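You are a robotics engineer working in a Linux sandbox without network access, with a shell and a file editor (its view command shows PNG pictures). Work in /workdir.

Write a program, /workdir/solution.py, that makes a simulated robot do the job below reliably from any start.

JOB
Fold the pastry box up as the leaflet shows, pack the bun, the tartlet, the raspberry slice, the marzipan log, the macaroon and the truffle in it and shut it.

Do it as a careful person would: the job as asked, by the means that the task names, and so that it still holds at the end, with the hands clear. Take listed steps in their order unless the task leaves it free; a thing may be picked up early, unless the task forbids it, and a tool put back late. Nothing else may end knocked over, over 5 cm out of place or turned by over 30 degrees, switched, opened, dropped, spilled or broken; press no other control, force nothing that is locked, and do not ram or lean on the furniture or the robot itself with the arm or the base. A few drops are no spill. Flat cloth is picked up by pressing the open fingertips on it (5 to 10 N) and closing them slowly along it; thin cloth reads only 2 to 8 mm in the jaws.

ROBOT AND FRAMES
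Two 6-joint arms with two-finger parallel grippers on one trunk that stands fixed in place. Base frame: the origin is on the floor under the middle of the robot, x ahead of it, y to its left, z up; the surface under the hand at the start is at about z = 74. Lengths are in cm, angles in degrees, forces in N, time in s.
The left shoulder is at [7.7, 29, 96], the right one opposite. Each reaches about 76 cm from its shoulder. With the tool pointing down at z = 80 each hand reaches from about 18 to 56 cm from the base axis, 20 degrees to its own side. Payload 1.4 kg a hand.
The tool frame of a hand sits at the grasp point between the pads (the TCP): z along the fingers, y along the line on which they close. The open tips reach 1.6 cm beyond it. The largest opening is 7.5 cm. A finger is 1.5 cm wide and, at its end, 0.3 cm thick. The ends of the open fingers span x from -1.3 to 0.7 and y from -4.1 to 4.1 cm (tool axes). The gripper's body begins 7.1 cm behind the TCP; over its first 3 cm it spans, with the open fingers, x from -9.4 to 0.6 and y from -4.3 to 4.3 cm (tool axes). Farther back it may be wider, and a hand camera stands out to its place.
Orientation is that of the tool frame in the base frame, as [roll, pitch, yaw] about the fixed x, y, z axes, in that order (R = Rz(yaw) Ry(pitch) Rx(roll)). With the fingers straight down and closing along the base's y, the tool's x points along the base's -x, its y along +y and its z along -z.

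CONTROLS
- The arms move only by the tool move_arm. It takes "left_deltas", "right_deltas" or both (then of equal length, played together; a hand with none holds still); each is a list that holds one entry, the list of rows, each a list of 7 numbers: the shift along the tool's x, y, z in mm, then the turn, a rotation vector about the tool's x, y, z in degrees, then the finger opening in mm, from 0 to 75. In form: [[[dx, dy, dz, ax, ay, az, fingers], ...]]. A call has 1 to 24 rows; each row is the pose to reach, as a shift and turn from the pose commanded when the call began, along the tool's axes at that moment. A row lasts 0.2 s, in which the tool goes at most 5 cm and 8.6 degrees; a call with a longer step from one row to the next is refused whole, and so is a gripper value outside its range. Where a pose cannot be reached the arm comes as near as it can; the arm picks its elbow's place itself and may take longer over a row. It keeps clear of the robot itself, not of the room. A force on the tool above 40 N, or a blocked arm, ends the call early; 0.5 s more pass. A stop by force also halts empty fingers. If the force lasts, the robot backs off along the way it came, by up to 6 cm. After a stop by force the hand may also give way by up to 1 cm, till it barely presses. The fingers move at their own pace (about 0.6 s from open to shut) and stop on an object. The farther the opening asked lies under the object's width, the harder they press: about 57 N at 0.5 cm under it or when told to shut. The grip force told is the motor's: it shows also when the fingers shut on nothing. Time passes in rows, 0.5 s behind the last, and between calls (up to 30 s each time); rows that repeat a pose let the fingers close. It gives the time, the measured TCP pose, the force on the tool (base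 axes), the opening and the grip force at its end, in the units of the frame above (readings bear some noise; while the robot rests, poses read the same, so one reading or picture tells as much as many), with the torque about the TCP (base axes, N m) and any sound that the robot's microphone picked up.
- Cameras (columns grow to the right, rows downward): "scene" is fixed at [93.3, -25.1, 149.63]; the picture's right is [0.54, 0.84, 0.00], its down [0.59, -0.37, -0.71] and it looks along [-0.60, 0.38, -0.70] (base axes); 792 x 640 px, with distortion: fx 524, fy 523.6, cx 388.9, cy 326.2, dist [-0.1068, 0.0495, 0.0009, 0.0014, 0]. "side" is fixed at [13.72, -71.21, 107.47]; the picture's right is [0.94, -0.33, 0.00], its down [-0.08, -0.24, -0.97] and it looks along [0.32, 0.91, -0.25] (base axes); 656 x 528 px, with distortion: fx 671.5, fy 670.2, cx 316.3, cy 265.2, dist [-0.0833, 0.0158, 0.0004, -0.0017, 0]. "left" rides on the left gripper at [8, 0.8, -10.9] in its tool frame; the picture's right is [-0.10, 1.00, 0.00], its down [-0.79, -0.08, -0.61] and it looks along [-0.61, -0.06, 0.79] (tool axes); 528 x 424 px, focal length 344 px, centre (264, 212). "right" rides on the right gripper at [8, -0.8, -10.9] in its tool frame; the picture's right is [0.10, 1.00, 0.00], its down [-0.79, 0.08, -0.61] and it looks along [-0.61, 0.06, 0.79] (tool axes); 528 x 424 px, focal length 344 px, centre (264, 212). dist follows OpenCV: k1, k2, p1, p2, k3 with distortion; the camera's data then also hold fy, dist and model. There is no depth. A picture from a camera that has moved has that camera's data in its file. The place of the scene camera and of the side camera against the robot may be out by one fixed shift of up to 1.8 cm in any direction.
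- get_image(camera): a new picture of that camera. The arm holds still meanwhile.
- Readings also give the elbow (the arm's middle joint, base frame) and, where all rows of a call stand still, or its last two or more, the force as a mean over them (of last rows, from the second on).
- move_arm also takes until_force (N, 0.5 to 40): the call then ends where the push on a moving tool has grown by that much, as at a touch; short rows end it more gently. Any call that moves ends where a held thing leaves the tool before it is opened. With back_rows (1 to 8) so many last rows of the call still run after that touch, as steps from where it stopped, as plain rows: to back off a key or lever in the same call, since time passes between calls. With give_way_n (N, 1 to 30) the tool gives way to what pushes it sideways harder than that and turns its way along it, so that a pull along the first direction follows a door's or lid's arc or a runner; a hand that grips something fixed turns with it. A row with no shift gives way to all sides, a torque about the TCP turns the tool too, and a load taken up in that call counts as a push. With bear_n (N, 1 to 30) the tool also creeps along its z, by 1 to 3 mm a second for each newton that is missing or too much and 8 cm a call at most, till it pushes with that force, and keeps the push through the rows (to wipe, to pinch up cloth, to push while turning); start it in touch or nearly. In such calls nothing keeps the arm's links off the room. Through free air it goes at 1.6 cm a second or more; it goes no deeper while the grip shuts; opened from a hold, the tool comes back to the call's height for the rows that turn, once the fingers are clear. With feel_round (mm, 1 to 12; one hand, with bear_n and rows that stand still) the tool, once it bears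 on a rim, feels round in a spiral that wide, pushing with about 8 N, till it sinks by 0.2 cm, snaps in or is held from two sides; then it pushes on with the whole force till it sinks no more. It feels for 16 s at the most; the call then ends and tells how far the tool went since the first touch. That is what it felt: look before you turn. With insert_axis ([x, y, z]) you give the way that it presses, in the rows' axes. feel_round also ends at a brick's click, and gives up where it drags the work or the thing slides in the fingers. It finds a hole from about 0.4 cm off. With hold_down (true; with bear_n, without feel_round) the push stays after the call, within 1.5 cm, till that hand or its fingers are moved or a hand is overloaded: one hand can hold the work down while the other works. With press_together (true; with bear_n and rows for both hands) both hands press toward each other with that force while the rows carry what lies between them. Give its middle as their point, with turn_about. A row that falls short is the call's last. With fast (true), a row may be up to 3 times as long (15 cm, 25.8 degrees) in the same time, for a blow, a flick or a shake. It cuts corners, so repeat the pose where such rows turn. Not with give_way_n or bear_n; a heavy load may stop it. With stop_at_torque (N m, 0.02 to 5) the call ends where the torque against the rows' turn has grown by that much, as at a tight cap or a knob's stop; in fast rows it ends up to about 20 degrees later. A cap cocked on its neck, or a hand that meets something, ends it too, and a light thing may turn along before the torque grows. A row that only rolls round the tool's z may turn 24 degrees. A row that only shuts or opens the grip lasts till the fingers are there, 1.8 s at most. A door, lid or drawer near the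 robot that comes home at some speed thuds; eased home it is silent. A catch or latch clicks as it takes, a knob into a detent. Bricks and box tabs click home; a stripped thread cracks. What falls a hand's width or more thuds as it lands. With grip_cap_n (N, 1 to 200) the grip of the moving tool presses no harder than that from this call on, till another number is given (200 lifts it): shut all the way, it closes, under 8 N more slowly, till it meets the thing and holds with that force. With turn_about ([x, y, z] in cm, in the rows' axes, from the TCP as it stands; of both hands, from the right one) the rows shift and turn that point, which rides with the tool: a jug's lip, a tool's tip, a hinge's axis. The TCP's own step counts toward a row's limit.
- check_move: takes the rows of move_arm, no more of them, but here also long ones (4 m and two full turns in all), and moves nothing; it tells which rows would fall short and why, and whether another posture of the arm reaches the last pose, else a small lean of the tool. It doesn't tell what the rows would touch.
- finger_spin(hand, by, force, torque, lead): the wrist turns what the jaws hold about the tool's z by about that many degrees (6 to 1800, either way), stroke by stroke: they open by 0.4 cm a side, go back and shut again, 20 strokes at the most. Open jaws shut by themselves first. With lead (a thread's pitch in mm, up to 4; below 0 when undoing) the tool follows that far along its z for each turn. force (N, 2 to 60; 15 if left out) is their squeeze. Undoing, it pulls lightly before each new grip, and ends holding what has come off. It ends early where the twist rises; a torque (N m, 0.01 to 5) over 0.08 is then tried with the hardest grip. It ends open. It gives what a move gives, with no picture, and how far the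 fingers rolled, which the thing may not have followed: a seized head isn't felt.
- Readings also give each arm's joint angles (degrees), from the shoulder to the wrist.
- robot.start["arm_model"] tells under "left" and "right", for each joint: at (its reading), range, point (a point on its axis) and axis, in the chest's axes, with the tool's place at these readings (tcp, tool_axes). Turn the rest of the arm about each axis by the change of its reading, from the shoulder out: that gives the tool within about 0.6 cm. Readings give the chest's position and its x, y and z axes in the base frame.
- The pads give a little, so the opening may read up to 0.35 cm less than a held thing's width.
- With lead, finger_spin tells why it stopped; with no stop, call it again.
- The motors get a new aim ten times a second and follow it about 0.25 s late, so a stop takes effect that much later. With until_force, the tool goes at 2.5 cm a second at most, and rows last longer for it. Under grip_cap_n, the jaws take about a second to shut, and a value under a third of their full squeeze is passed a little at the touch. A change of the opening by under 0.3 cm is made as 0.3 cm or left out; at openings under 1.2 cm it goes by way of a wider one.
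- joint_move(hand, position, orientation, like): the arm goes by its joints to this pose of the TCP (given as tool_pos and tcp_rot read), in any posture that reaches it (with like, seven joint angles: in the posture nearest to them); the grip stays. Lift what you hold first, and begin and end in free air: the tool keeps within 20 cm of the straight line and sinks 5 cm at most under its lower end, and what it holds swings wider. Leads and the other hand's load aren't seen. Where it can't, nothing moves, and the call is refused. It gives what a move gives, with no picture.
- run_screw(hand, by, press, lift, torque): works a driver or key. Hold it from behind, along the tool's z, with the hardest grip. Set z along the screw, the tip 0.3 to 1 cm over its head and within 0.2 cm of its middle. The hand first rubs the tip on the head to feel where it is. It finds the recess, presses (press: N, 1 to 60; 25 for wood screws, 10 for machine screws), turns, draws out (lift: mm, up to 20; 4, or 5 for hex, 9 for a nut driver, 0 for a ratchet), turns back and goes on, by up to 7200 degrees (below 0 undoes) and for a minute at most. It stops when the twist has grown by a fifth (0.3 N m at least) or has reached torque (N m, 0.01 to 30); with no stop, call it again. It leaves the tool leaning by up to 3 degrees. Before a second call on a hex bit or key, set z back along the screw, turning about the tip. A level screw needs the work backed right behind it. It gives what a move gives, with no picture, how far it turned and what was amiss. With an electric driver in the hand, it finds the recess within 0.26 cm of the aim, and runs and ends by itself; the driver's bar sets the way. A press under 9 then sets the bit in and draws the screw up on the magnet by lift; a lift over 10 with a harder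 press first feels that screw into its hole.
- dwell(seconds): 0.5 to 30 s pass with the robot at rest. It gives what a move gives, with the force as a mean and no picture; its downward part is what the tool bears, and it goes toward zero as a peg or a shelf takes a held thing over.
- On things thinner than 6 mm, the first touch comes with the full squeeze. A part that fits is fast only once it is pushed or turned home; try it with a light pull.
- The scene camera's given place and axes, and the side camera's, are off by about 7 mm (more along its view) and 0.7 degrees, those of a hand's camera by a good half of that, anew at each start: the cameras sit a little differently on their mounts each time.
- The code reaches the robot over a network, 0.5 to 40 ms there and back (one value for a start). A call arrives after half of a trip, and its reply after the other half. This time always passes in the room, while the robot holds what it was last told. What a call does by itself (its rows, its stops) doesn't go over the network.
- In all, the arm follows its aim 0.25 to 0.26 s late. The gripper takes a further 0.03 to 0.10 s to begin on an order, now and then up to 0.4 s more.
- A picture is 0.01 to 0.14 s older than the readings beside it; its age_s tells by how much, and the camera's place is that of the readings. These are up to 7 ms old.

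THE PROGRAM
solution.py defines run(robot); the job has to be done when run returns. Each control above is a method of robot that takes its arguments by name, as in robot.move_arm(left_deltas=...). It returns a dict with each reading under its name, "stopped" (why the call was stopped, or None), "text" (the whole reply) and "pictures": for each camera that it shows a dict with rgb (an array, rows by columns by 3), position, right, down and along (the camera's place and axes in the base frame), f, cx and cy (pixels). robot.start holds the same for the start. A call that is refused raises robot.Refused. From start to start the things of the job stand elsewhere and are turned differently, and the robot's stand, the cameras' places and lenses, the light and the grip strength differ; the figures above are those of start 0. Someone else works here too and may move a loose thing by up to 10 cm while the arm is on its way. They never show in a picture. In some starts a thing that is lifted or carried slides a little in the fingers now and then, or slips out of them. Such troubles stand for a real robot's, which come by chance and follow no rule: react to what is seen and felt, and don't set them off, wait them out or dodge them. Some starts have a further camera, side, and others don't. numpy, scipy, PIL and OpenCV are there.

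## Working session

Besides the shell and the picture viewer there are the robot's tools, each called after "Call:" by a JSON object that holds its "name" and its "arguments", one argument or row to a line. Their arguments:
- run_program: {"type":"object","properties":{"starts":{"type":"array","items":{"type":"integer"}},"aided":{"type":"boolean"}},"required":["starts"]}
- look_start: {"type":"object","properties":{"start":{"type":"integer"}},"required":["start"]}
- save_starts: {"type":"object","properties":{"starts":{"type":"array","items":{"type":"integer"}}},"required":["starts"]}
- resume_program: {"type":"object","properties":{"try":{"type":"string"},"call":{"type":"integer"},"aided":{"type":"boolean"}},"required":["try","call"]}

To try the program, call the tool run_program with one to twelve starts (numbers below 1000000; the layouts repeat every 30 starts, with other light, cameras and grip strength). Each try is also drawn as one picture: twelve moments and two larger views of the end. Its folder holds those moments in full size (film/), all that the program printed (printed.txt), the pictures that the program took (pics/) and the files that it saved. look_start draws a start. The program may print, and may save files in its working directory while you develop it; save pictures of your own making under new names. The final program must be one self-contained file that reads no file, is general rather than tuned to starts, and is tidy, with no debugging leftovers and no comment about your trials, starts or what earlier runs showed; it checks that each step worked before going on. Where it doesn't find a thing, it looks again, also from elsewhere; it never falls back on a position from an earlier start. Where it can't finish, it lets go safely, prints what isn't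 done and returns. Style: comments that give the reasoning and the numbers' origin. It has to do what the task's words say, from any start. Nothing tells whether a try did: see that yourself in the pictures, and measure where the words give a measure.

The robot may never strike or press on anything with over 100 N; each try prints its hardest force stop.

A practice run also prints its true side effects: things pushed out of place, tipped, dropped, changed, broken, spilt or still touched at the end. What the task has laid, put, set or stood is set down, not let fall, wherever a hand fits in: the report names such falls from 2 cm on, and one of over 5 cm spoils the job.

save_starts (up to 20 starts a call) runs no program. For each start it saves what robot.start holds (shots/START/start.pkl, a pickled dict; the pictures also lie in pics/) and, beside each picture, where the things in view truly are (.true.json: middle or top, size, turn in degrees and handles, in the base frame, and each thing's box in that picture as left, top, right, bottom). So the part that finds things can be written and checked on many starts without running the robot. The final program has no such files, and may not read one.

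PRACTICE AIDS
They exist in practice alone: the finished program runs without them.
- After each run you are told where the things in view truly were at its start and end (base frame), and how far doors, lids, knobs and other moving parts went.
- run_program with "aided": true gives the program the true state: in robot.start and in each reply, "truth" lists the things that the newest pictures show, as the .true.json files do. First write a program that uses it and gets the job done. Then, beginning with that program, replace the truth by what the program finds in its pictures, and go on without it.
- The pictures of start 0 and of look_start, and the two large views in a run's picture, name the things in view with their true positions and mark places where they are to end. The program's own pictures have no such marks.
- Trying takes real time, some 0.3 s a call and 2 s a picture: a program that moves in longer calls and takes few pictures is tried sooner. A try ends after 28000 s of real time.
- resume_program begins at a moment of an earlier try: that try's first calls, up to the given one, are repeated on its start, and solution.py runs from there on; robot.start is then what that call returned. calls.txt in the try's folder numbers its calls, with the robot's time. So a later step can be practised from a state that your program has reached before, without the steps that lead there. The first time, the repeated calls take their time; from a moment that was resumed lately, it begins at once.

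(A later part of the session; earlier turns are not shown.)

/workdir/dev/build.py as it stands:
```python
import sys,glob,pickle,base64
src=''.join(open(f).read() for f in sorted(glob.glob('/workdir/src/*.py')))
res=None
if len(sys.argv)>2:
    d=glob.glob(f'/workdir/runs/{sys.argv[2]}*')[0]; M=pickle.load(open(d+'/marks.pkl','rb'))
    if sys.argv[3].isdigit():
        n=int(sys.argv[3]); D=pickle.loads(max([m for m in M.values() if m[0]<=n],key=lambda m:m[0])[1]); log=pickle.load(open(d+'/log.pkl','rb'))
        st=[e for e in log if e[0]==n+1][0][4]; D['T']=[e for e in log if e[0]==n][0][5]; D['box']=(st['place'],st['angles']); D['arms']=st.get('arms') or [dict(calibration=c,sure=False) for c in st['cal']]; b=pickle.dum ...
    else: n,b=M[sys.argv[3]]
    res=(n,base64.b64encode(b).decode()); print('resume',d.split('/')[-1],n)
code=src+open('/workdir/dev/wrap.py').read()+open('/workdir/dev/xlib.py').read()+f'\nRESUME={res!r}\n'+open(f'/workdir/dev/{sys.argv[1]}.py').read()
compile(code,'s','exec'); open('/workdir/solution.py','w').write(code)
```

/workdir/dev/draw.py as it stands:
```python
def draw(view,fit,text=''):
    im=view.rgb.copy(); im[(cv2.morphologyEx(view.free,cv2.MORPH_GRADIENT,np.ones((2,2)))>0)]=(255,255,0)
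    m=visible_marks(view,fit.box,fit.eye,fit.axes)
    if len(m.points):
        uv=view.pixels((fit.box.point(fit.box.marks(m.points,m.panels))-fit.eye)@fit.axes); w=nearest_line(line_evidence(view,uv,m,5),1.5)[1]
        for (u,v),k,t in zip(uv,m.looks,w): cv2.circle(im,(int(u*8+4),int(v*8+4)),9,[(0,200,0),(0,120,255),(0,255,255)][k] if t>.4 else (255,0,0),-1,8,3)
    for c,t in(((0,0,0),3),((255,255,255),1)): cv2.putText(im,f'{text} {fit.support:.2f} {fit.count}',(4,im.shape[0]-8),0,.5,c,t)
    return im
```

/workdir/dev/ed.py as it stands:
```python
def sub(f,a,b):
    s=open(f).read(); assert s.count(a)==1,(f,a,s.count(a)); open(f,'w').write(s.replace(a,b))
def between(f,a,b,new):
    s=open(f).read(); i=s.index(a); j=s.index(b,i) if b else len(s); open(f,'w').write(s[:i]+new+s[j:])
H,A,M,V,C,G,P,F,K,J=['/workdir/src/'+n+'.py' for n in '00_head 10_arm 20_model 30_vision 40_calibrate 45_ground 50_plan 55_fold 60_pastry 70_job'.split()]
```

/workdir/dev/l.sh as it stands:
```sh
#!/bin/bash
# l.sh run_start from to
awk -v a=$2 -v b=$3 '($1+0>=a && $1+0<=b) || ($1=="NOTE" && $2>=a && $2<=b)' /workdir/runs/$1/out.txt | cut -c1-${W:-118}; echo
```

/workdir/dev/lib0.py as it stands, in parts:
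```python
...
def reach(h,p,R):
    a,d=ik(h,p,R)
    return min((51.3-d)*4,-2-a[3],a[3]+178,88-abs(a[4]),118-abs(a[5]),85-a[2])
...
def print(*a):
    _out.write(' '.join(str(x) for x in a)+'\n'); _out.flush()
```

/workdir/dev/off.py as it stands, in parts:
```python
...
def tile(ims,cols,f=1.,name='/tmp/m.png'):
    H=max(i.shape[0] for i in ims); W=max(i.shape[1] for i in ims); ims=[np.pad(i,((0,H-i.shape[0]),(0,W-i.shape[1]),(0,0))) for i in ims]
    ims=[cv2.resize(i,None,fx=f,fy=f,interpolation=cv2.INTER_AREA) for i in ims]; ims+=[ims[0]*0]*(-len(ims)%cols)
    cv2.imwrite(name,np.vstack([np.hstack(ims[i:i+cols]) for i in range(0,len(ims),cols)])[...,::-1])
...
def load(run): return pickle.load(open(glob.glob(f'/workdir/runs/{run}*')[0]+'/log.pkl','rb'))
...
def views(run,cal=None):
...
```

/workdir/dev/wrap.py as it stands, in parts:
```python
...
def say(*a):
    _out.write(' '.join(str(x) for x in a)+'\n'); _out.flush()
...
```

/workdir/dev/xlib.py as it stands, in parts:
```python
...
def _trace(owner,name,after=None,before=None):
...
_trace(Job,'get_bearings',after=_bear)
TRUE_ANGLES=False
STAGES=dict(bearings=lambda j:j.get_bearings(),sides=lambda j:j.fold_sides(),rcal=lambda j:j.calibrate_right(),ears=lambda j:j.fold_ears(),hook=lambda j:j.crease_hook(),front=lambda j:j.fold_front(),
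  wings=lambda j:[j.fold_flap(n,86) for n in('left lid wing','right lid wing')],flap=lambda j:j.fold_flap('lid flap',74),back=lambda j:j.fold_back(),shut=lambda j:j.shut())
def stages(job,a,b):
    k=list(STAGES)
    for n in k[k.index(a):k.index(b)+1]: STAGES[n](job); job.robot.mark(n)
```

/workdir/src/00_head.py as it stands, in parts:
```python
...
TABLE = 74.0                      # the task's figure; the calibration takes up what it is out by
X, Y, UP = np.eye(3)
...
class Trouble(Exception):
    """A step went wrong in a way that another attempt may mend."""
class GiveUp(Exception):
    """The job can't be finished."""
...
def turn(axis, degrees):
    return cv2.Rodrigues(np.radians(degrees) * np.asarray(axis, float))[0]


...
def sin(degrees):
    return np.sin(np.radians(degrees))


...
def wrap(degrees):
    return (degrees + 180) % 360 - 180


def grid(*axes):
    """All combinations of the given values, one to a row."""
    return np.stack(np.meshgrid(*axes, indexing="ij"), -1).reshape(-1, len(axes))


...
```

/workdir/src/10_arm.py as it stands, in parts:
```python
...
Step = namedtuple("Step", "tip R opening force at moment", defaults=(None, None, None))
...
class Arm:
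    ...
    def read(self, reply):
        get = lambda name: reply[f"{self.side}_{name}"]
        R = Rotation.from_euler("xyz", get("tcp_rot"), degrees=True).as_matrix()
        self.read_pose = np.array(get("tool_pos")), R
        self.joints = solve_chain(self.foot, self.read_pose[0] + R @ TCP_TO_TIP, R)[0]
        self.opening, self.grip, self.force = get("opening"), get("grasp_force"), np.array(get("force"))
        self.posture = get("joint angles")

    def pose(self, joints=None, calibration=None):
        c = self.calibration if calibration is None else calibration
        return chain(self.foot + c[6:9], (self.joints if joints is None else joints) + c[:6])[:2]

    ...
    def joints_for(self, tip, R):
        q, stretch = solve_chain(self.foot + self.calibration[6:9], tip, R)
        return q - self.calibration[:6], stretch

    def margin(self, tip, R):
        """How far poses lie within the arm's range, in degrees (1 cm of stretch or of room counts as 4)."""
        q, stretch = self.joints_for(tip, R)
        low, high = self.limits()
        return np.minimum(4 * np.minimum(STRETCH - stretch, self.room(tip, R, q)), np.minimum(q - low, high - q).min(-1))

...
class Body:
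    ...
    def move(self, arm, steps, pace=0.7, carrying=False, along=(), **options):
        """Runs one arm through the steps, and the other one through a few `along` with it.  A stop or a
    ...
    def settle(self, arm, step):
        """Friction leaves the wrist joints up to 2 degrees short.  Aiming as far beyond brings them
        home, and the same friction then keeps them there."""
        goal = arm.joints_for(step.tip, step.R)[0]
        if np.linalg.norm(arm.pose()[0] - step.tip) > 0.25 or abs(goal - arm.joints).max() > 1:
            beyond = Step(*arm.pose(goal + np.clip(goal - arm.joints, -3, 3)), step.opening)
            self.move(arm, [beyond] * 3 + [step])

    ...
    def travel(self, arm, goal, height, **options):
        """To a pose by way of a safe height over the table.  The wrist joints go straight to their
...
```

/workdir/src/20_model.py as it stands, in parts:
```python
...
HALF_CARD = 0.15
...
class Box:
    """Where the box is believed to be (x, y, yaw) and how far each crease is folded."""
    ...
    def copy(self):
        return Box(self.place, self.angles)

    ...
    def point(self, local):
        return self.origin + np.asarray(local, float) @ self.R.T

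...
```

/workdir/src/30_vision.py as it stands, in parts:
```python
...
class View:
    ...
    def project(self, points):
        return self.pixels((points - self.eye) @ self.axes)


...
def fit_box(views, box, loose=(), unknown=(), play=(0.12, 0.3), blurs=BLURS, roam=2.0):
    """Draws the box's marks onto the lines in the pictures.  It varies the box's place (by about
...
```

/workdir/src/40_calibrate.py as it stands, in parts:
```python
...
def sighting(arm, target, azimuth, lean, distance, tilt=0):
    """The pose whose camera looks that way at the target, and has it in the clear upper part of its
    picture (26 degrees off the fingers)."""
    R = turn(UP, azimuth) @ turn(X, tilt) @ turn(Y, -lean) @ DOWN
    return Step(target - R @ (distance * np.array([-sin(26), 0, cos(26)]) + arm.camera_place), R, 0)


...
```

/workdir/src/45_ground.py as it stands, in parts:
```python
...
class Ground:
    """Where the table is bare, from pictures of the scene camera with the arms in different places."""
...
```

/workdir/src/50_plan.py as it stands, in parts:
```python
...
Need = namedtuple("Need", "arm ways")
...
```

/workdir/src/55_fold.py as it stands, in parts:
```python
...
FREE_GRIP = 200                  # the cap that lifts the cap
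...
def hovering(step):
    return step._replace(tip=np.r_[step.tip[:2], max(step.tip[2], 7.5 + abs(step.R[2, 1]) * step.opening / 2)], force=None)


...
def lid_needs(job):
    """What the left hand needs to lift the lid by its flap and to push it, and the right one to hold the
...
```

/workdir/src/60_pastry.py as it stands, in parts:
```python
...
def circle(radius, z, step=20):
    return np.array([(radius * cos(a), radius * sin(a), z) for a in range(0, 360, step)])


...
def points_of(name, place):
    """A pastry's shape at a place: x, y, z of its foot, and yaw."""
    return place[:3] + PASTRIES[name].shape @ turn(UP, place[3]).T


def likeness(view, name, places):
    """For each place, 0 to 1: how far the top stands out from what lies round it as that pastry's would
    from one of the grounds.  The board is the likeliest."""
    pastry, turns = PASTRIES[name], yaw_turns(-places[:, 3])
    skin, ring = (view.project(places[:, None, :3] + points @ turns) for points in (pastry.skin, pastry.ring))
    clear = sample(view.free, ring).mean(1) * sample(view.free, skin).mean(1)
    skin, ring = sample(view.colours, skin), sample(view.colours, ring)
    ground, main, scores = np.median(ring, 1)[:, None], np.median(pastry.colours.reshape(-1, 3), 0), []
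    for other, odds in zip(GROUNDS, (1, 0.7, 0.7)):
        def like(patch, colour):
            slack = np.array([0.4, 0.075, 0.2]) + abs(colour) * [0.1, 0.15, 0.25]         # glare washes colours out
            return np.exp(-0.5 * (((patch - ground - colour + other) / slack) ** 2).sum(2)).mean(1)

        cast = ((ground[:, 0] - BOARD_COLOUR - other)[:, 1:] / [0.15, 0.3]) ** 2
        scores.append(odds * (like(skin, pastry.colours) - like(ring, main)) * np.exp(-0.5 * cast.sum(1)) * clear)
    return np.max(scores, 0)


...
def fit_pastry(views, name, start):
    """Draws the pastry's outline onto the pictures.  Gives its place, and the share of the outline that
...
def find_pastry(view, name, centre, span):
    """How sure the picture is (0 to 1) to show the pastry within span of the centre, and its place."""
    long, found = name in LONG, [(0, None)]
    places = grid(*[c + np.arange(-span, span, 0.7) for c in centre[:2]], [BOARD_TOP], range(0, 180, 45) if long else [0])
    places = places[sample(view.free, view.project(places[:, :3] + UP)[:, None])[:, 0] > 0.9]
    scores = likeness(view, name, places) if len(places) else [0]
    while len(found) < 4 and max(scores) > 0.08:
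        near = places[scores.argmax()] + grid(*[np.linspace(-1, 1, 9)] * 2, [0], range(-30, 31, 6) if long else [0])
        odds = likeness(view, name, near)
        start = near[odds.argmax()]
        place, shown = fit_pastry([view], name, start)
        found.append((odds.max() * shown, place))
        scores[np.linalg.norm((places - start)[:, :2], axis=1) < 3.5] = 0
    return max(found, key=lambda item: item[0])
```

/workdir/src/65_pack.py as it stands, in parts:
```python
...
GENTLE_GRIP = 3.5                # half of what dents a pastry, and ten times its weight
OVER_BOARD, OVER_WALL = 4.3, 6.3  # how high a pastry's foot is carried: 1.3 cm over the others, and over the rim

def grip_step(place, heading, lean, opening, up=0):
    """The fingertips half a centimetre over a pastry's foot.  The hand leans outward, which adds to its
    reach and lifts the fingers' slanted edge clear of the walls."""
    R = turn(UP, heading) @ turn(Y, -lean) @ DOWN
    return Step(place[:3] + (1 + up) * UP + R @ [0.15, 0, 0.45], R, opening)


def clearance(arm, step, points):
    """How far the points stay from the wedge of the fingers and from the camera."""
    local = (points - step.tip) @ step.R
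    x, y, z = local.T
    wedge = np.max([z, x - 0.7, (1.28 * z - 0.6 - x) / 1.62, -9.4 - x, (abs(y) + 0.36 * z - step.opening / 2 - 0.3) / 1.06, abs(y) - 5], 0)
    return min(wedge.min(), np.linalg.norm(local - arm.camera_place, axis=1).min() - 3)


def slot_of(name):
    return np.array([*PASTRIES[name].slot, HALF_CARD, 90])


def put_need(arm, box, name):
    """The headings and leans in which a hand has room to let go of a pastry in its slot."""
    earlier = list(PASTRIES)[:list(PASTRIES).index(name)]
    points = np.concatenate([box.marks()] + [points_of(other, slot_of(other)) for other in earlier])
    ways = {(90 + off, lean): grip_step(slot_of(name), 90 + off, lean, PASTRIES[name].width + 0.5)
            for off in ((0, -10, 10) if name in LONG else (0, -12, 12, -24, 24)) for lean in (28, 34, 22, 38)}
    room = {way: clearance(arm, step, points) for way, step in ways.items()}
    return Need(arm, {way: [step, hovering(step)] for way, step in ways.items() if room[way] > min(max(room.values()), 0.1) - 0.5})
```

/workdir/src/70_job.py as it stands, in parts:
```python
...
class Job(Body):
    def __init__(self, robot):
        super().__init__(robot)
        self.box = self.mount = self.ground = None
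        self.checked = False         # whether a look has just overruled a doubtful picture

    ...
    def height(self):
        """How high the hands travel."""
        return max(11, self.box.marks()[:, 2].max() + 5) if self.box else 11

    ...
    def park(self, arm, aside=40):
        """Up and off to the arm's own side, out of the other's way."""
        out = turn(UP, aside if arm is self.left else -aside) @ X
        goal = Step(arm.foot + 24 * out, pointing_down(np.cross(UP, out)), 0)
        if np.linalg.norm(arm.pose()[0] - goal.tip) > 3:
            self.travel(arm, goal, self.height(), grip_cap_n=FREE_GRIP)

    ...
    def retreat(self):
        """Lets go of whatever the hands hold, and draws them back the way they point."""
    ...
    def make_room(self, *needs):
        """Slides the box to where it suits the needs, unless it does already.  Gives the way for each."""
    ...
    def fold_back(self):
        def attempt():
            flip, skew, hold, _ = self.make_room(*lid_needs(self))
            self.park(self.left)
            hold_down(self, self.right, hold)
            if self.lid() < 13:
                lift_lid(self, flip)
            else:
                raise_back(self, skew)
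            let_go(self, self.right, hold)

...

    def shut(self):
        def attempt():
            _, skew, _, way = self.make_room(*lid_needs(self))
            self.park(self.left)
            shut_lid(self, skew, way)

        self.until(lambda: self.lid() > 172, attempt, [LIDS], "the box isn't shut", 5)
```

```bash
cd /workdir; python - <<'E'
exec(open('/workdir/dev/ed.py').read())
PK='/workdir/src/65_pack.py'
between(PK,'def put_need',None,'''def put_need(arm, box, name):
    """The headings and leans in which a hand has room to let go of a pastry in its slot.  The wedge
    is drawn a little large, and a light touch only nudges the box."""
    earlier = list(PASTRIES)[:list(PASTRIES).index(name)]
    points = np.concatenate([box.marks()] + [points_of(other, slot_of(other)) for other in earlier])
    ways = {(90 + off, lean): grip_step(slot_of(name), 90 + off, lean, PASTRIES[name].width + 0.5)
            for off in ((0, -10, 10) if name in LONG else (0, -12, 12, -24, 24)) for lean in (28, 34, 22, 38, 16, 10)}
    room = {way: clearance(arm, step, points) for way, step in ways.items()}
    return Need(arm, {way: [step, hovering(step)] for way, step in ways.items() if room[way] > min(max(room.values()), 0.1) - 0.5})


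def pack_needs(job):
    """The back row is the hardest to reach."""
    return [put_need(job.right, job.box, name) for name, pastry in PASTRIES.items() if pastry.slot[1] > 0]


def choose_grip(job, name, place):
    """How well a pastry can be had (below 0 it can't), and the headings and leans to take it and to put
    it in.  It swivels in the soft grip as it lands, so the two leans may differ; and closing fingers
    turn a long one straight, so they may be set a little askew."""
    arm, box = job.right, job.box
    points = np.concatenate([box.point(box.marks())] + [points_of(*item) for item in job.pastries.items() if item[0] != name])
    ease = lambda *steps: min(min(arm.margin(step.tip, step.R) for step in steps) / 4, 1)
    puts = {way: ease(*map(box.step, steps)) - abs(way[0] - 90) / 200 - abs(way[1] - 26) / 300
            for way, steps in put_need(arm, box, name).ways.items()}
    options = []
    for heading, askew in grid((place[3], place[3] + 180), range(-24, 25, 8)) if name in LONG else grid(range(0, 360, 10), [0]):
        for lean in range(-26, 43, 4):
            step, hover = (grip_step(place, heading + askew, lean, PASTRIES[name].width + 2.2, up) for up in (0, HOVER))
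            worth = ease(step, hover)
            if worth > -1:
                worth = min(worth, clearance(arm, step, points) + 0.4) - abs(askew) / 80 - abs(arm.joints_for(step.tip, step.R)[0][5]) / 2000
                put = max(puts, key=lambda way: puts[way] - abs(way[1] - lean) / 90)
                options.append((worth + puts[put] - abs(put[1] - lean) / 90, worth, (heading + askew, lean), put))
    return max(options)[1:] if options else (-1, None, None)


def pick_up(job, name, way):
    """A last picture from just over the pastry takes out what the calibration leaves.  Gives its place."""
    arm, width, place = job.right, PASTRIES[name].width, job.pastries[name]
    hover = grip_step(place, *way, 7.5, HOVER)
    job.travel(arm, hover, job.height(), grip_cap_n=FREE_GRIP)
    job.settle(arm, hover)
    sure, found = find_pastry(job.view(arm), name, place, 2.5)
    if sure < SURE or np.linalg.norm((found - place)[:2]) > 2.5 or abs(sin(found[3] - place[3])) > 0.35:
        raise Trouble(f"the {name} has been moved")
    place = np.r_[found[:2], place[2:]]
    at = lambda opening, up=0: grip_step(place, *way, opening, up)
    wide = min(width + 2.2 + (5.4 * abs(sin(way[0] - place[3])) if name in LONG else 0), 7.5)
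    job.move(arm, [at(wide, HOVER), at(wide, 2.5)], 0.4)
    job.settle(arm, at(wide, 2.5))
    job.move(arm, [at(wide)], 0.2)
    job.move(arm, [at(0)], grip_cap_n=GENTLE_GRIP)
    if not width - 1.7 < arm.opening < width + 0.9:       # the pads and the pastry give by up to 1.1 cm
        job.move(arm, [at(wide)] * 4 + [at(wide, HOVER)], 0.3)
        raise Trouble(f"the fingers missed the {name}")
    return place


def carry(job, goal):
    """To over the goal, no higher than need be."""
    arm, steps = job.right, []
    (tip, R), end = arm.pose(), arm.joints_for(goal.tip, goal.R)[0]
    count = int(max(abs(end - arm.joints).max() / 4, np.linalg.norm(goal.tip - tip) / 2)) + 1
    for share in np.linspace(0, 1, count + 1):
        p, R = arm.pose(arm.joints + share * (end - arm.joints))
        near = np.linalg.norm((p - job.box.origin)[:2]) < 19
        steps.append(Step(np.r_[p[:2], TABLE + 0.5 + (OVER_WALL if near else OVER_BOARD)], R, 0))
    over = goal._replace(tip=np.r_[goal.tip[:2], steps[-1].tip[2]])
    job.move(arm, steps + [over] * 2, 0.6, carrying=True)
    job.settle(arm, over)
    if arm.opening < 1:
        raise Trouble("the pastry has slipped out")


def set_down(job, name, place, way):
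    """Shutting the fingers again over it tells whether it has stayed down."""
    arm, at = job.right, lambda opening, up: grip_step(place, *way, opening, up)
    for spare in (0.5, 1.2, 2):
        wide = max(PASTRIES[name].width, arm.opening) + spare
        job.move(arm, [at(0, 1.5), at(0, -0.2)], 0.25, carrying=True)
        job.move(arm, [at(wide, -0.2)] * 4)
        job.move(arm, [at(wide, 2.5), at(wide, OVER_WALL)], 0.25)
        job.move(arm, [at(0, OVER_WALL)])
        if arm.opening < 1:
            break
    job.pastries[name] = place


''')
sub(PK,"OVER_BOARD, OVER_WALL = 4.3, 6.3  #","HOVER = 4.5                      # from here the camera sees a pastry whole, ahead of the fingers\nOVER_BOARD, OVER_WALL = 4.3, 6.3  #")
sub(K,"SHADE = ","LEVELS = BOARD_TOP, TABLE, TABLE + 2 * HALF_CARD\nSURE = 0.13                      # other things score 0.11 at most\nSHADE = ")
sub(K,'''    """For each place, 0 to 1: how far the top stands out from what lies round it as that pastry's would
    from one of the grounds.  The board is the likeliest."""''','''    """For each ground and place, 0 to 1: how far the top stands out from what lies round it as that
    pastry's would from that ground.  The board is the likeliest."""''')
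sub(K,"    return np.max(scores, 0)\n","    return np.array(scores)\n")
between(K,"    scores = likeness(view, name, places) if",None,'''    scores = likeness(view, name, places).max(0) if len(places) else [0]
    while len(found) < 4 and max(scores) > 0.08:
        near = places[scores.argmax()] + grid(*[np.linspace(-1, 1, 9)] * 2, [0], range(0, 180, 6) if long else [0])
        odds = likeness(view, name, near)
        ground, best = np.unravel_index(odds.argmax(), odds.shape)
        start, ray = near[best], near[best, :3] + UP - view.eye
        start[:3] += ray * (LEVELS[ground] - start[2]) / ray[2]
        place, shown = fit_pastry([view], name, start)
        found.append((odds.max() * shown, np.r_[place[:2], start[2], place[3]]))
        scores[np.linalg.norm((places - start)[:, :2], axis=1) < 3.5] = 0
    return max(found, key=lambda item: item[0])


''')
sub(J,"        self.checked = False         # whether","        self.pastries = {}           # where each was last seen or put\n        self.checked = False         # whether")
sub(J,"flip, skew, hold, _ = self.make_room(*lid_needs(self))","flip, skew, hold, *_ = self.make_room(*lid_needs(self), *pack_needs(self))")
sub(J,"    def shut(self):\n",'''    # ---------------------------------------------------------------------------------- packing

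    def look_down(self, spot):
        """A picture of the spot from the right hand, from as nearly above as the arm can come."""
        arm, marks, poses = self.right, self.box.point(self.box.marks()), []
        for azimuth, lean in grid(np.arange(0, 360, 15), range(-25, 36, 10)):
            step = sighting(arm, np.r_[spot[:2], BOARD_TOP], azimuth, lean, 33)
            if arm.margin(step.tip, step.R) > 4 and clearance(arm, step, marks) > 4:
                poses.append((abs(lean + 15) + abs(arm.joints_for(step.tip, step.R)[0][5]) / 20, azimuth, step))
        if poses:
            with suppress(Trouble):
                self.travel(arm, min(poses)[2], self.height(), grip_cap_n=FREE_GRIP)
        return self.view(arm)

    def locate(self, name):
        """Looks where the pastry was last seen, over the board, in the box, and over all the table in
        reach.  Those still to be packed are noted on the way."""
        cells = grid(Ground.XS, Ground.YS)[self.ground.board.ravel()]
        board = cells.mean(0) if len(cells) else self.right.foot[:2] + (38, 15)
        spots = [self.pastries.get(name, board), *(board + circle(8, 0, 90)[:, :2]), self.box.place]
        spots += [self.right.foot + reach * turn(UP, way)[:, 0] for reach in (28, 45, 60) for way in range(-10, 71, 20)]
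        for spot in spots:
            view = self.look_down(spot)
            for other in list(PASTRIES)[list(PASTRIES).index(name):][::-1]:
                sure, place = find_pastry(view, other, spot, 17)
                if sure > SURE:
                    self.pastries[other] = place
            if sure > SURE and np.linalg.norm(place[:2] - spot[:2]) > 4:
                sure, place = find_pastry(self.look_down(place), name, place, 4)
            if sure > SURE:
                self.pastries[name] = place
                return place
        raise GiveUp(f"the {name} can't be found")

    def slot(self, name):
        return np.r_[self.box.point(slot_of(name)[:3]), self.box.place[2] + 90]

    def pack_one(self, name):
        place = self.locate(name)
        if np.linalg.norm((place - self.slot(name))[:2]) < 1.5:
            return
        worth, take, (heading, lean) = choose_grip(self, name, place)
        put = heading + self.box.place[2], lean
        place = pick_up(self, name, take)
        carry(self, grip_step(self.slot(name), *put, 0))
        self.view(self.right)
        self.view()
        set_down(self, name, self.slot(name), put)

    def pack(self):
        self.make_room(*lid_needs(self), *pack_needs(self))
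        self.park(self.left)
        for name in PASTRIES:
            for _ in range(3):
                try:
                    self.pack_one(name)
                    break
                except Trouble:
                    self.retreat()
        self.look_down(self.box.place)

    def shut(self):
''')
sub('/workdir/dev/xlib.py',"shut=lambda j:j.shut())","pack=lambda j:j.pack(),shut=lambda j:j.shut())")
sub('/workdir/dev/xlib.py',"TRUE_ANGLES=False","""def _true(job,n):
    t=job.robot.T.get(n); return None if t is None else np.r_[t['centre'][:2]+job.robot.offset[:2],t['foot_top_z'][0],t['yaw']]
def _perr(job,n,p):
    t=_true(job,n)
    if t is None or p is None: return ''
    e=p-t; e[3]=wrap(2*e[3])/2*(n in LONG); return 'err %.1f,%.1f,%.1f,%.0f'%tuple(e)+' tilt %d'%job.robot.T[n]['tilt']
_trace(Job,'locate',after=lambda out,job,n: say('>>',job.robot.n,'located',n,out.round(1),_perr(job,n,out)))
_trace(globals(),'choose_grip',after=lambda out,job,n,p: say('>> grip %.2f'%out[0],np.round(out[1:])if out[1] else None) if 0 else say('>> grip %.2f'%out[0],out[1] and np.round(out[1]),out[2]))
_trace(globals(),'pick_up',after=lambda out,job,n,w: say('>>',job.robot.n,'picked',_perr(job,n,out),'o%.2f'%job.right.opening),before=lambda *a:None)
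_trace(globals(),'carry',before=lambda *a:None)
_trace(globals(),'set_down',after=lambda out,job,n,p,w: say('>>',job.robot.n,'set down',n),before=lambda *a:None)
TRUE_ANGLES=False""")
E
cat > dev/x9.py <<'E'
def main(job): stages(job,'pack','shut')
E
python dev/build.py x9 066_start14 back; cat dev/sum.py
```

```text
resume 066_start14 676
# terse summary: sum.py 066 [start]
import sys,glob,re,os
for d in sorted(glob.glob(f'/workdir/runs/{sys.argv[1]}_start{sys.argv[2] if len(sys.argv)>2 else "*"}')):
    if not os.path.exists(d+'/out.txt'): print('####',d,'no out'); continue
    out=['####',os.path.basename(d)]; L=open(d+'/out.txt',errors='ignore').read().split('\n'); last=''
    for i,l in enumerate(L):
        if l.startswith('== MARK'): out.append('\n ['+l[8:]+']')
        elif l.startswith('>> Trouble'):
            t=l.split(None,4)[-1]; t='40N' if 'limit' in t else 'BLOCKED' if 'blocked' in t else 'LOST' if 'left the tool' in t else t[:40]
            if t!=last: out.append(f'!{t}!')
            last=t; continue
        elif m:=re.match(r'>> (\d+) look @(\S+) err (\S+)(.*) s(\S+)',l):
            e=[float(x) for x in m[3].split(',')]; a=[]
            for n,x,y in re.findall(r'(\w+)=(-?\d+)/(-?\d+)',m[4]): a.append(f'{n}={x}' + (f'/{y}' if abs(int(x)-int(y))>4 else ''))
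            out.append('→'+','.join(a)+(f' ERR{m[3]}' if max(abs(e[0]),abs(e[1]))>.45 or abs(e[2])>2 else '')+(f' s{m[5]}' if float(m[5])<.75 else '')+';')
        elif m:=re.match(r'>> (\d+) look \[(.*)\](.*) s(\S+)',l): out.append('→'+m[3].strip().replace(' ',',')+(f' s{m[4]}' if float(m[4])<.75 else '')+';')
        elif m:=re.match(r'>> (\d+) slide \S+ \[(.*)\]',l): out.append(f'{m[1]}:slide({",".join(x.rstrip(".") for x in m[2].split())})')
        elif m:=re.match(r'>> (\d+) (pinch_up|overfold|flatten|scoop_hook|lift_front|raise_front|lock_front|lift_lid|raise_back|shut_lid)',l): out.append(f'{m[1]}:{m[2].split("_")[0]}')
        elif m:=re.match(r'>> \d+ cal (\w+) False',l): out.append(f'!cal {m[1]}!')
        elif m:=re.match(r'>> plan (\S+)',l):
            if float(m[1])<.3: out.append(f'(plan{m[1]})')
        elif l.startswith('>> P '): out.append(l[5:]+';')
        elif l.startswith('!!'): out.append('\n'+'\n'.join(L[i:i+(1 if 'GiveUp' in l else 25)]))
        elif l.startswith('END'): out.append(l)
        elif 'click' in l: out.append('click')
        elif 'thud' in l: out.append('THUD')
        if l.startswith('>>'): last=''
    print(' '.join(out))
```

Call:
{"name": "resume_program", "arguments": {
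  "try": "066_start14",
  "call": 676,
  "aided": true
}}

```text
start 14: the program ran to its end; ended at 1970 s after 184 calls; force stops 0; side effects: none; picture: runs/072_start14/film.png
truly, at the start (base frame, cm): pastry box middle [41.2, 24.9, 74.1], turned -86.0 degrees; bun middle [27.3, 1.1, 75.8], turned 9.0 degrees; pastry box inside top [41.3, 24.9, 74.3], turned -86.0 degrees; tartlet middle [36.8, 2.6, 75.6], turned 9.0 degrees; raspberry slice middle [28.6, -7.3, 75.7], turned 9.0 degrees; marzipan log middle [38.1, -5.8, 75.9], turned 9.0 degrees; macaroon middle [29.8, -15.7, 75.9], turned 9.0 degrees; truffle middle [39.3, -14.3, 75.9], turned 9.0 degrees; pastry board middle [33.3, -6.6, 74.4], turned 9.0 degrees; pastry box front wall middle [30.6, 24.1, 74.1], turned to -0.0 degrees (shut 90.0, open 0.0); pastry box wall top middle [27.9, 23.9, 74.1], turned to -0.0 degrees (shut 90.0, open 0.0); pastry box right front ear middle [31.3, 12.5, 74.1], turned to -0.0 degrees (shut 90.0, open 0.0); pastry box right side middle [42.0, 13.3, 74.1], turned to 0.0 degrees (shut 90.0, open 0.0); pastry box inner wall middle [25.2, 23.7, 74.1], turned to 0.0 degrees (shut 90.0, open 0.0); pastry box left front ear middle [29.6, 35.6, 74.1], turned to -0.0 degrees (shut 90.0, open 0.0); pastry box left side middle [40.3, 36.4, 74.1], turned to 0.0 degrees (shut 90.0, open 0.0)
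truly, at the end (base frame, cm): pastry box middle [37.0, 17.9, 74.1], turned -2.0 degrees; bun middle [33.1, 21.5, 75.3], turned 36.0 degrees; tartlet middle [32.8, 14.9, 75.1], turned 46.0 degrees; raspberry slice middle [38.2, 15.6, 75.2], turned 77.0 degrees; marzipan log middle [38.3, 22.3, 75.4], turned 79.0 degrees; macaroon middle [42.8, 20.3, 75.4], turned 31.0 degrees; truffle middle [42.5, 14.1, 75.4], turned 74.0 degrees; pastry box back wall middle [37.2, 26.2, 76.6], turned to 87.4 degrees (shut 90.0, open 0.0); pastry box left back ear middle [30.8, 26.0, 76.6], turned to 89.6 degrees (shut 90.0, open 0.0); pastry box right back ear middle [43.7, 25.6, 76.6], turned to 89.4 degrees (shut 90.0, open 0.0); pastry box lid middle [37.0, 18.7, 78.9], turned to 93.0 degrees (shut 90.0, open 0.0); pastry box left lid wing middle [28.3, 18.6, 77.0], turned to 88.5 degrees (shut 90.0, open 0.0); pastry box right lid wing middle [45.6, 18.1, 77.0], turned to 92.4 degrees (shut 90.0, open 0.0); pastry box left side middle [27.8, 18.2, 76.6], turned to 89.5 degrees (shut 90.0, open 0.0); pastry box right side middle [46.1, 17.7, 76.6], turned to 89.6 degrees (shut 90.0, open 0.0); pastry box wall top middle [36.7, 10.1, 79.0], turned to 80.9 degrees (shut 90.0, open 0.0)
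truly, parts that move: pastry box front wall turns from 90 (shut) to 0 (open) degrees: -0 at the start, -0 to 89.5 on the way, 89.5 at the end; pastry box wall top turns from 90 (shut) to 0 (open) degrees: -0 at the start, -0 to 80.9 on the way, 80.9 at the end; pastry box right front ear turns from 90 (shut) to 0 (open) degrees: -0 at the start, -0 to 89.6 on the way, 89.6 at the end; pastry box right side turns from 90 (shut) to 0 (open) degrees: 0 at the start, 0 to 89.6 on the way, 89.6 at the end; pastry box inner wall turns from 90 (shut) to 0 (open) degrees: 0 at the start, 0 to 98.2 on the way, 98.2 at the end; pastry box left front ear turns from 90 (shut) to 0 (open) degrees: -0 at the start, -0 to 89.6 on the way, 89.6 at the end; pastry box left side turns from 90 (shut) to 0 (open) degrees: 0 at the start, 0 to 89.5 on the way, 89.5 at the end; pastry box right back ear turns from 90 (shut) to 0 (open) degrees: 90 at the start, 89.4 to 90 on the way, 89.4 at the end
```

```bash
cd /workdir; grep -v "^[0-9]* [lr] " runs/072_start14/out.txt | cut -c1-170
```

```text
>> comfort -0.80
>> plan 1.11
>> 676 slide H-9,0f1 [36. 19. -3.] 8
>> 689 look @37.1,18.7,-3 err 0.1,0.1,-0.7 s0.87
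>> 714 located bun [27.6  0.7 74.8  0. ] err -0.2,-0.3,0.0,-0 tilt 0
>> grip 1.00 [60 34] (90, 34)
>> 721 picked err -0.7,-0.3,0.0,-0 tilt 0 o4.47
>> 729 set down bun
>> 732 located tartlet [36.8  2.3 74.8  0. ] err -0.4,-0.1,0.0,-0 tilt 0
>> grip 1.00 [50 22] (90, 22)
>> 739 picked err -0.5,-0.1,0.0,-0 tilt 0 o4.75
>> 746 set down tartlet
>> 748 located raspberry slice [ 28.4  -7.7  74.8 187.9] err -0.6,-0.2,0.0,-0 tilt 0
>> grip 0.98 [368.  -6.] (80, 22)
>> 755 picked err -0.8,0.1,0.0,-0 tilt 0 o2.78
>> 764 set down raspberry slice
>> 766 located marzipan log [ 38.2  -6.8  74.8 208.3] err -0.3,-0.8,0.0,20 tilt 0
>> grip 1.00 [388.  34.] (80, 34)
>> 773 picked err -1.3,-0.5,0.0,-2 tilt 0 o2.42
>> 781 set down marzipan log
>> 783 located macaroon [ 29.5 -16.2  74.8   0. ] err -0.7,-0.4,0.0,-0 tilt 0
>> grip 0.99 [50 38] (78, 38)
>> 790 picked err -1.4,-0.8,0.0,-0 tilt 0 o2.67
   NOTE 791 stopped in row 2 (right hand): the held thing left the tool; the commanded pose is now the measured one
>> Trouble in carry stopped in row 2 (right hand): the held thing left the tool; the commanded pose is now the measured one
>> 796 located macaroon [ 30.  -15.7  74.8   0. ] err -0.7,-0.3,0.0,-0 tilt 0
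>> grip 0.99 [50 38] (78, 38)
>> 803 picked err -0.6,-0.2,0.0,-0 tilt 0 o3.35
>> 811 set down macaroon
>> 813 located truffle [ 39.3 -14.9  74.8   0. ] err -0.5,-0.5,0.0,-0 tilt 0
>> grip 1.00 [20 34] (90, 34)
>> 820 picked err -0.3,0.1,0.0,-0 tilt 1 o3.13
>> 828 set down truffle
== MARK pack 830
>> 830 shut_lid 0 (-1, 0)
>> 860 look @37.7,18.5,-2 err 0.3,0.6,0.1 B=98/87 L=80/93 LF=80/87 s0.85
== MARK shut 860
END 860 None
```

View /workdir/runs/072_start14/film.png

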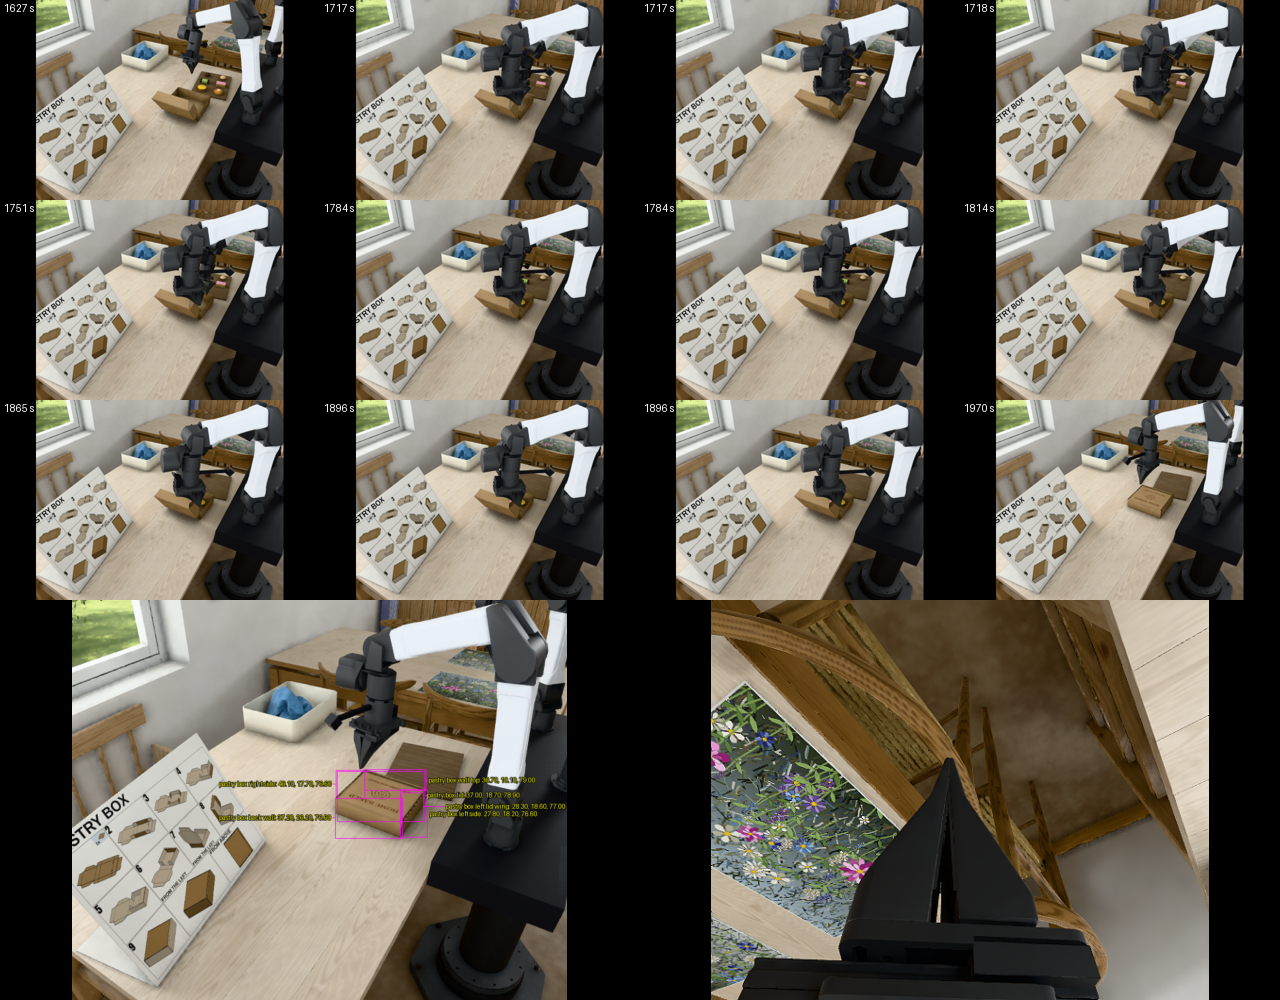

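```bash
cd /workdir; cat > dev/t22.py <<'E'
exec(open('/workdir/dev/off.py').read())
def pviews(run):
    "hover and look pictures of the right hand, with the truth"
    log=load(run); T={e[0]:e[5] for e in log}
    for n,c,v,b,arm in views(run):
        yield n,c,v,b,arm,T[n]
if __name__=='__main__':
  ims=[]
  for n,c,v,b,arm,T in pviews(sys.argv[1]):
    if c!='right': continue
    tip=v.tip; name=min(PASTRIES,key=lambda k:np.linalg.norm(np.array(T[k]['centre'])[:2]-tip[:2]) if k in T else 99); t=np.r_[T[name]['centre'][:2],T[name]['foot_top_z'][0],T[name]['yaw']]
    if np.linalg.norm(t[:2]-tip[:2])<3 and tip[2]<82 and arm.opening>7:
        q,p=find_pastry(v,name,t,2.5); f,sh=fit_pastry([v],name,p); im=v.rgb.copy()
        for pl,col in((f,(0,255,255)),(t,(255,0,255))):
            h=cv2.convexHull(np.float32(v.project(points_of(name,pl)))); cv2.polylines(im,[np.int32(h*8)],True,col,1,cv2.LINE_AA,3)
        print(n,name,'%.2f'%q,(p-t)[:2],f-t,'%.2f'%sh); u,w=np.int32(v.project(t[:3]+UP)); ims.append(cv2.resize(np.pad(im,((90,90),(90,90),(0,0)))[w:w+180,u:u+180],None,fx=2,fy=2))
  tile(ims,4)
E
python dev/t22.py 072; grep "bearings" runs/066_start14/out.txt; grep "cal right" runs/066_start14/out.txt
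```

```text
717 bun 0.51 [-0.08 -0.34] [-0.17 -0.45  0.2  -8.  ] 0.94
735 tartlet 0.42 [-0.03 -0.22] [ 0.01 -0.18  0.04 -8.  ] 0.91
751 raspberry slice 0.85 [-0.24 -0.19] [-0.25 -0.19  0.11 -0.08] 1.00
769 marzipan log 0.25 [-0.36 -0.48] [ -0.38  -0.51  -0.05 181.95] 0.95
786 macaroon 0.23 [-0.44 -0.42] [-0.2  -0.13 -0.29 -8.  ] 0.96
799 macaroon 0.22 [-0.24 -0.05] [-0.07  0.15 -0.4  -6.  ] 0.98
816 truffle 0.21 [ 0.1  -0.02] [ 0.1  -0.02 -0.47 -8.  ] 0.91
>> bearings [ 41.67  24.86 -86.17] [ 0.47 -0.04 -0.17] edge 18.8
== MARK bearings 25
>> 164 cal right True [-0.6 -0.1  0.1 -1.8 -0.6  0.4 -0.9  0.5 -0.2]
```

View /tmp/m.png

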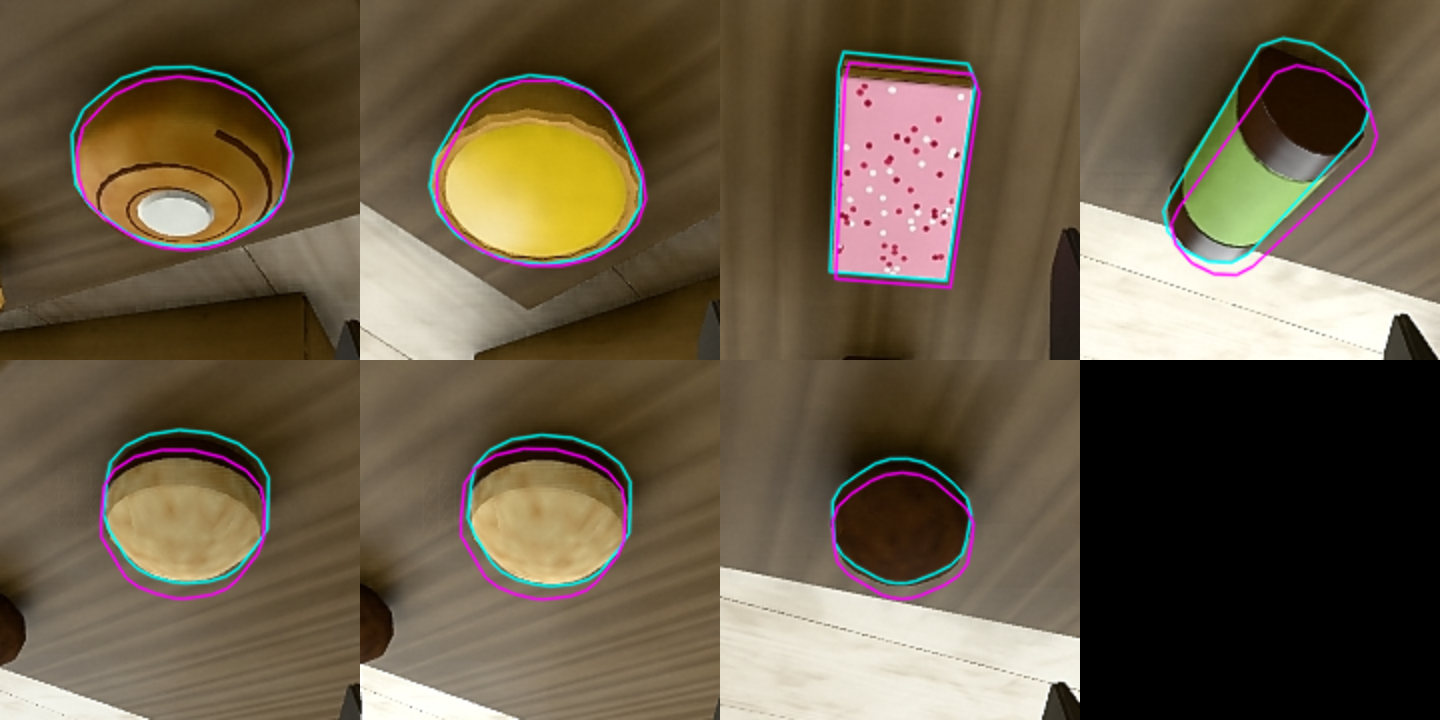

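```bash
cd /workdir; bash dev/l.sh 072_start14 784 830 | cut -c1-110; cat > dev/t23.py <<'E'
exec(open('/workdir/dev/t22.py').read().split("if __name__")[0])
run=sys.argv[1]; log=load(run); S={e[0]:e[4] for e in log}; ims=[]
mount=pickle.loads(list(pickle.load(open(glob.glob(f'/workdir/runs/{run}*')[0]+'/marks.pkl','rb')).values())[-1][1])['extra']['mount']
for n,c,v,b,arm,T in pviews(run):
    B=Box(S[n]['place'],S[n]['angles'])
    if n<714: continue
    if c=='scene': v.eye,v.axes=mount
    if c=='scene' or c=='right' and np.linalg.norm((v.tip-B.origin)[:2])<8 and v.tip[2]<83 or n==830:
        out=[]
        for d in ((0,0,0),(1,0,0),(0,1,0),(-2,0,0),(0,-2,0),(4,3,10)):
            f=fit_box([v],Box(B.place+d,B.angles),blurs=(5,3.5,2.5,2,1.5),roam=.25) if c=='right' else fit_box([v],Box(B.place+d,B.angles),play=(.01,.01)); out.append('%.1f,%.1f,%.0f s%.2f'%(*(f.box.place-b.place),f.support))
        print(n,c,f.count,'true %.1f,%.1f'%tuple(b.place[:2]),*out,sep=' | ')
        if c=='right': ims.append(v.rgb)
tile(ims,4,.75)
E
python dev/t23.py 072
```

```text
784 r -6.1,-35.1,6.14 z22,29 o7.50 g0 f1,1,3
785 r -6.1,-35.1,5.55 z22,29 o7.50 g0 f1,0,-1
787 r -6.2,-35.1,3.95 z22,29 o6.01 g0 f0,1,2
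788 r -6.3,-35.1,3.53 z22,29 o6.01 g0 f0,-0,-2
789 r -6.1,-34.9,1.50 z22,29 o6.01 g0 f1,-2,4
790 r -6.2,-34.9,1.44 z22,29 o2.67 g2 f-0,-0,0
   NOTE 791 stopped in row 2 (right hand): the held thing left the tool; the commanded pose is now the measure
791 r -6.3,-34.9,4.26 z22,29 o0.00 g0 f-3,0,3
792 r -8.2,-37.5,10.99 z22,29 o0.00 g0 f-2,1,-3
793 r -8.4,-37.6,22.83 z22,29 o0.00 g0 f-0,-1,-3
794 r -8.3,-37.5,23.02 z22,29 o0.00 g0 f-1,-1,-2
795 r -7.3,-36.7,19.07 z-3,-14 o0.00 g0 f-1,0,1
797 r -5.3,-34.3,6.28 z22,29 o7.50 g0 f-1,-0,2
798 r -5.8,-34.4,5.67 z22,29 o7.50 g0 f0,-0,-2
800 r -5.5,-34.1,4.12 z22,29 o6.01 g0 f-1,0,2
801 r -5.7,-34.1,3.57 z22,29 o6.01 g0 f-1,-0,-0
802 r -5.7,-34.0,1.35 z22,29 o6.01 g0 f3,0,-1
803 r -5.7,-34.1,1.27 z23,29 o3.35 g6 f0,0,2
804 r 7.5,-4.9,6.61 z11,36 o3.35 g7 f-8,-9,-1
805 r 5.4,2.2,6.79 z8,37 o3.35 g7 f-5,-8,-0
808 r 5.7,2.4,1.18 z8,37 o3.35 g7 f-5,-6,3
809 r 5.6,2.5,1.06 z8,37 o4.25 g0 f-0,-1,1
810 r 5.4,2.1,6.14 z8,37 o4.25 g0 f-0,2,-2
811 r 5.5,2.3,7.10 z8,37 o0.00 g0 f1,1,-1
812 r 3.2,-34.9,19.13 z5,-14 o0.00 g0 f-1,0,1
814 r 4.1,-33.4,6.24 z31,12 o7.47 g0 f-3,1,3
815 r 3.5,-33.3,5.55 z31,12 o7.47 g0 f-1,-1,-1
817 r 4.1,-32.8,4.00 z31,12 o5.47 g0 f1,-1,2
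818 r 3.8,-32.9,3.68 z31,12 o5.47 g0 f-1,-1,-0
819 r 4.2,-32.7,1.40 z31,12 o5.47 g0 f-1,0,4
820 r 4.0,-32.7,1.24 z31,12 o3.13 g4 f0,-0,1
821 r 5.7,-3.3,6.85 z1,34 o3.13 g3 f-6,-7,-0
822 r 5.5,-3.1,6.68 z0,34 o3.13 g3 f-5,-6,-0
825 r 5.6,-3.0,1.07 z1,34 o3.13 g4 f1,2,1
826 r 5.6,-3.0,1.08 z0,34 o3.83 g0 f0,0,1
827 r 5.4,-3.2,6.33 z-0,34 o3.83 g0 f5,5,-2
828 r 5.4,-3.1,6.67 z0,34 o0.00 g29 f3,3,-0
829 r -5.7,-8.9,15.36 z7,13 o0.00 g28 f3,5,2

724 | right | 147.0 | true 36.5,18.6 | 0.4,0.2,-1 s0.84 | 1.7,0.1,-1 s0.56 | 0.4,0.7,-1 s0.86 | -1.3,0.2,-1 s0.46 | 0.4,-1.9,-1 s0.48 | 4.7,3.1,9 s0.33
725 | scene | 160.0 | true 36.5,18.6 | 0.5,0.2,-0 s0.92 | 0.5,0.2,-0 s0.92 | 0.5,0.2,-0 s0.92 | 0.5,0.2,-0 s0.92 | 0.5,0.2,-0 s0.92 | 1.7,-0.1,2 s0.46
741 | right | 191.0 | true 36.5,18.6 | 0.3,0.2,-1 s0.67 | 1.8,-0.1,-1 s0.41 | 0.4,1.0,-1 s0.57 | -1.4,-0.0,-1 s0.36 | 0.3,-2.0,-0 s0.49 | 4.6,3.0,9 s0.23
742 | scene | 148.0 | true 36.5,18.6 | 0.5,0.2,-0 s0.96 | 0.5,0.2,-0 s0.97 | 0.5,0.2,-0 s0.97 | 0.5,0.2,-0 s0.96 | 0.5,0.2,-0 s0.96 | 1.7,-0.1,3 s0.55
759 | right | 143.0 | true 36.5,18.6 | 0.4,0.1,-1 s0.68 | 1.5,-0.1,-0 s0.28 | 0.4,0.9,-0 s0.57 | -1.4,0.0,-1 s0.34 | 0.4,-1.8,-1 s0.61 | 4.6,3.1,9 s0.15
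760 | scene | 145.0 | true 36.5,18.6 | 0.5,0.2,-0 s0.97 | 0.5,0.2,-0 s0.97 | 0.5,0.2,-0 s0.97 | 0.5,0.2,-0 s0.96 | 0.5,0.2,-0 s0.96 | 2.3,-0.3,4 s0.54
776 | right | 92.0 | true 36.5,18.6 | 0.4,0.3,-1 s0.90 | 1.5,0.1,-1 s0.41 | 0.4,0.6,-1 s0.86 | -1.4,0.2,-1 s0.44 | 0.5,-1.6,-2 s0.44 | 4.7,3.1,9 s0.18
777 | scene | 143.0 | true 36.5,18.6 | 0.5,0.2,-1 s0.96 | 0.5,0.2,-1 s0.96 | 0.5,0.2,-1 s0.96 | 0.5,0.2,-1 s0.96 | 0.5,0.2,-1 s0.96 | 2.3,-0.3,4 s0.61
806 | right | 125.0 | true 36.5,18.6 | 0.5,0.3,-1 s0.85 | 1.6,0.1,-1 s0.46 | 0.5,0.7,-1 s0.87 | -1.5,0.2,-1 s0.46 | 0.4,-1.6,-1 s0.37 | 4.4,3.3,10 s0.34
807 | scene | 140.0 | true 36.5,18.6 | 0.5,0.2,-1 s0.96 | 0.5,0.2,-1 s0.96 | 0.5,0.2,-1 s0.96 | 0.5,0.2,-1 s0.96 | 0.5,0.2,-1 s0.96 | 2.4,-0.4,4 s0.59
823 | right | 189.0 | true 36.5,18.6 | 0.5,0.1,-1 s0.69 | 1.4,-0.1,-0 s0.44 | 0.5,0.9,-0 s0.68 | -1.1,0.0,-1 s0.44 | 0.4,-1.8,-1 s0.46 | 4.5,3.1,10 s0.16
824 | scene | 144.0 | true 36.5,18.6 | 0.5,0.2,-1 s0.93 | 0.5,0.2,-1 s0.93 | 0.5,0.2,-1 s0.93 | 0.5,0.2,-1 s0.93 | 0.5,0.2,-1 s0.93 | 2.3,-0.3,4 s0.60
830 | right | 189.0 | true 36.5,18.6 | 0.4,0.1,-1 s0.89 | 1.1,0.1,0 s0.72 | 0.4,0.5,-1 s0.79 | -1.3,0.1,-1 s0.36 | 0.4,-2.0,-1 s0.70 | 4.4,3.1,10 s0.24
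```

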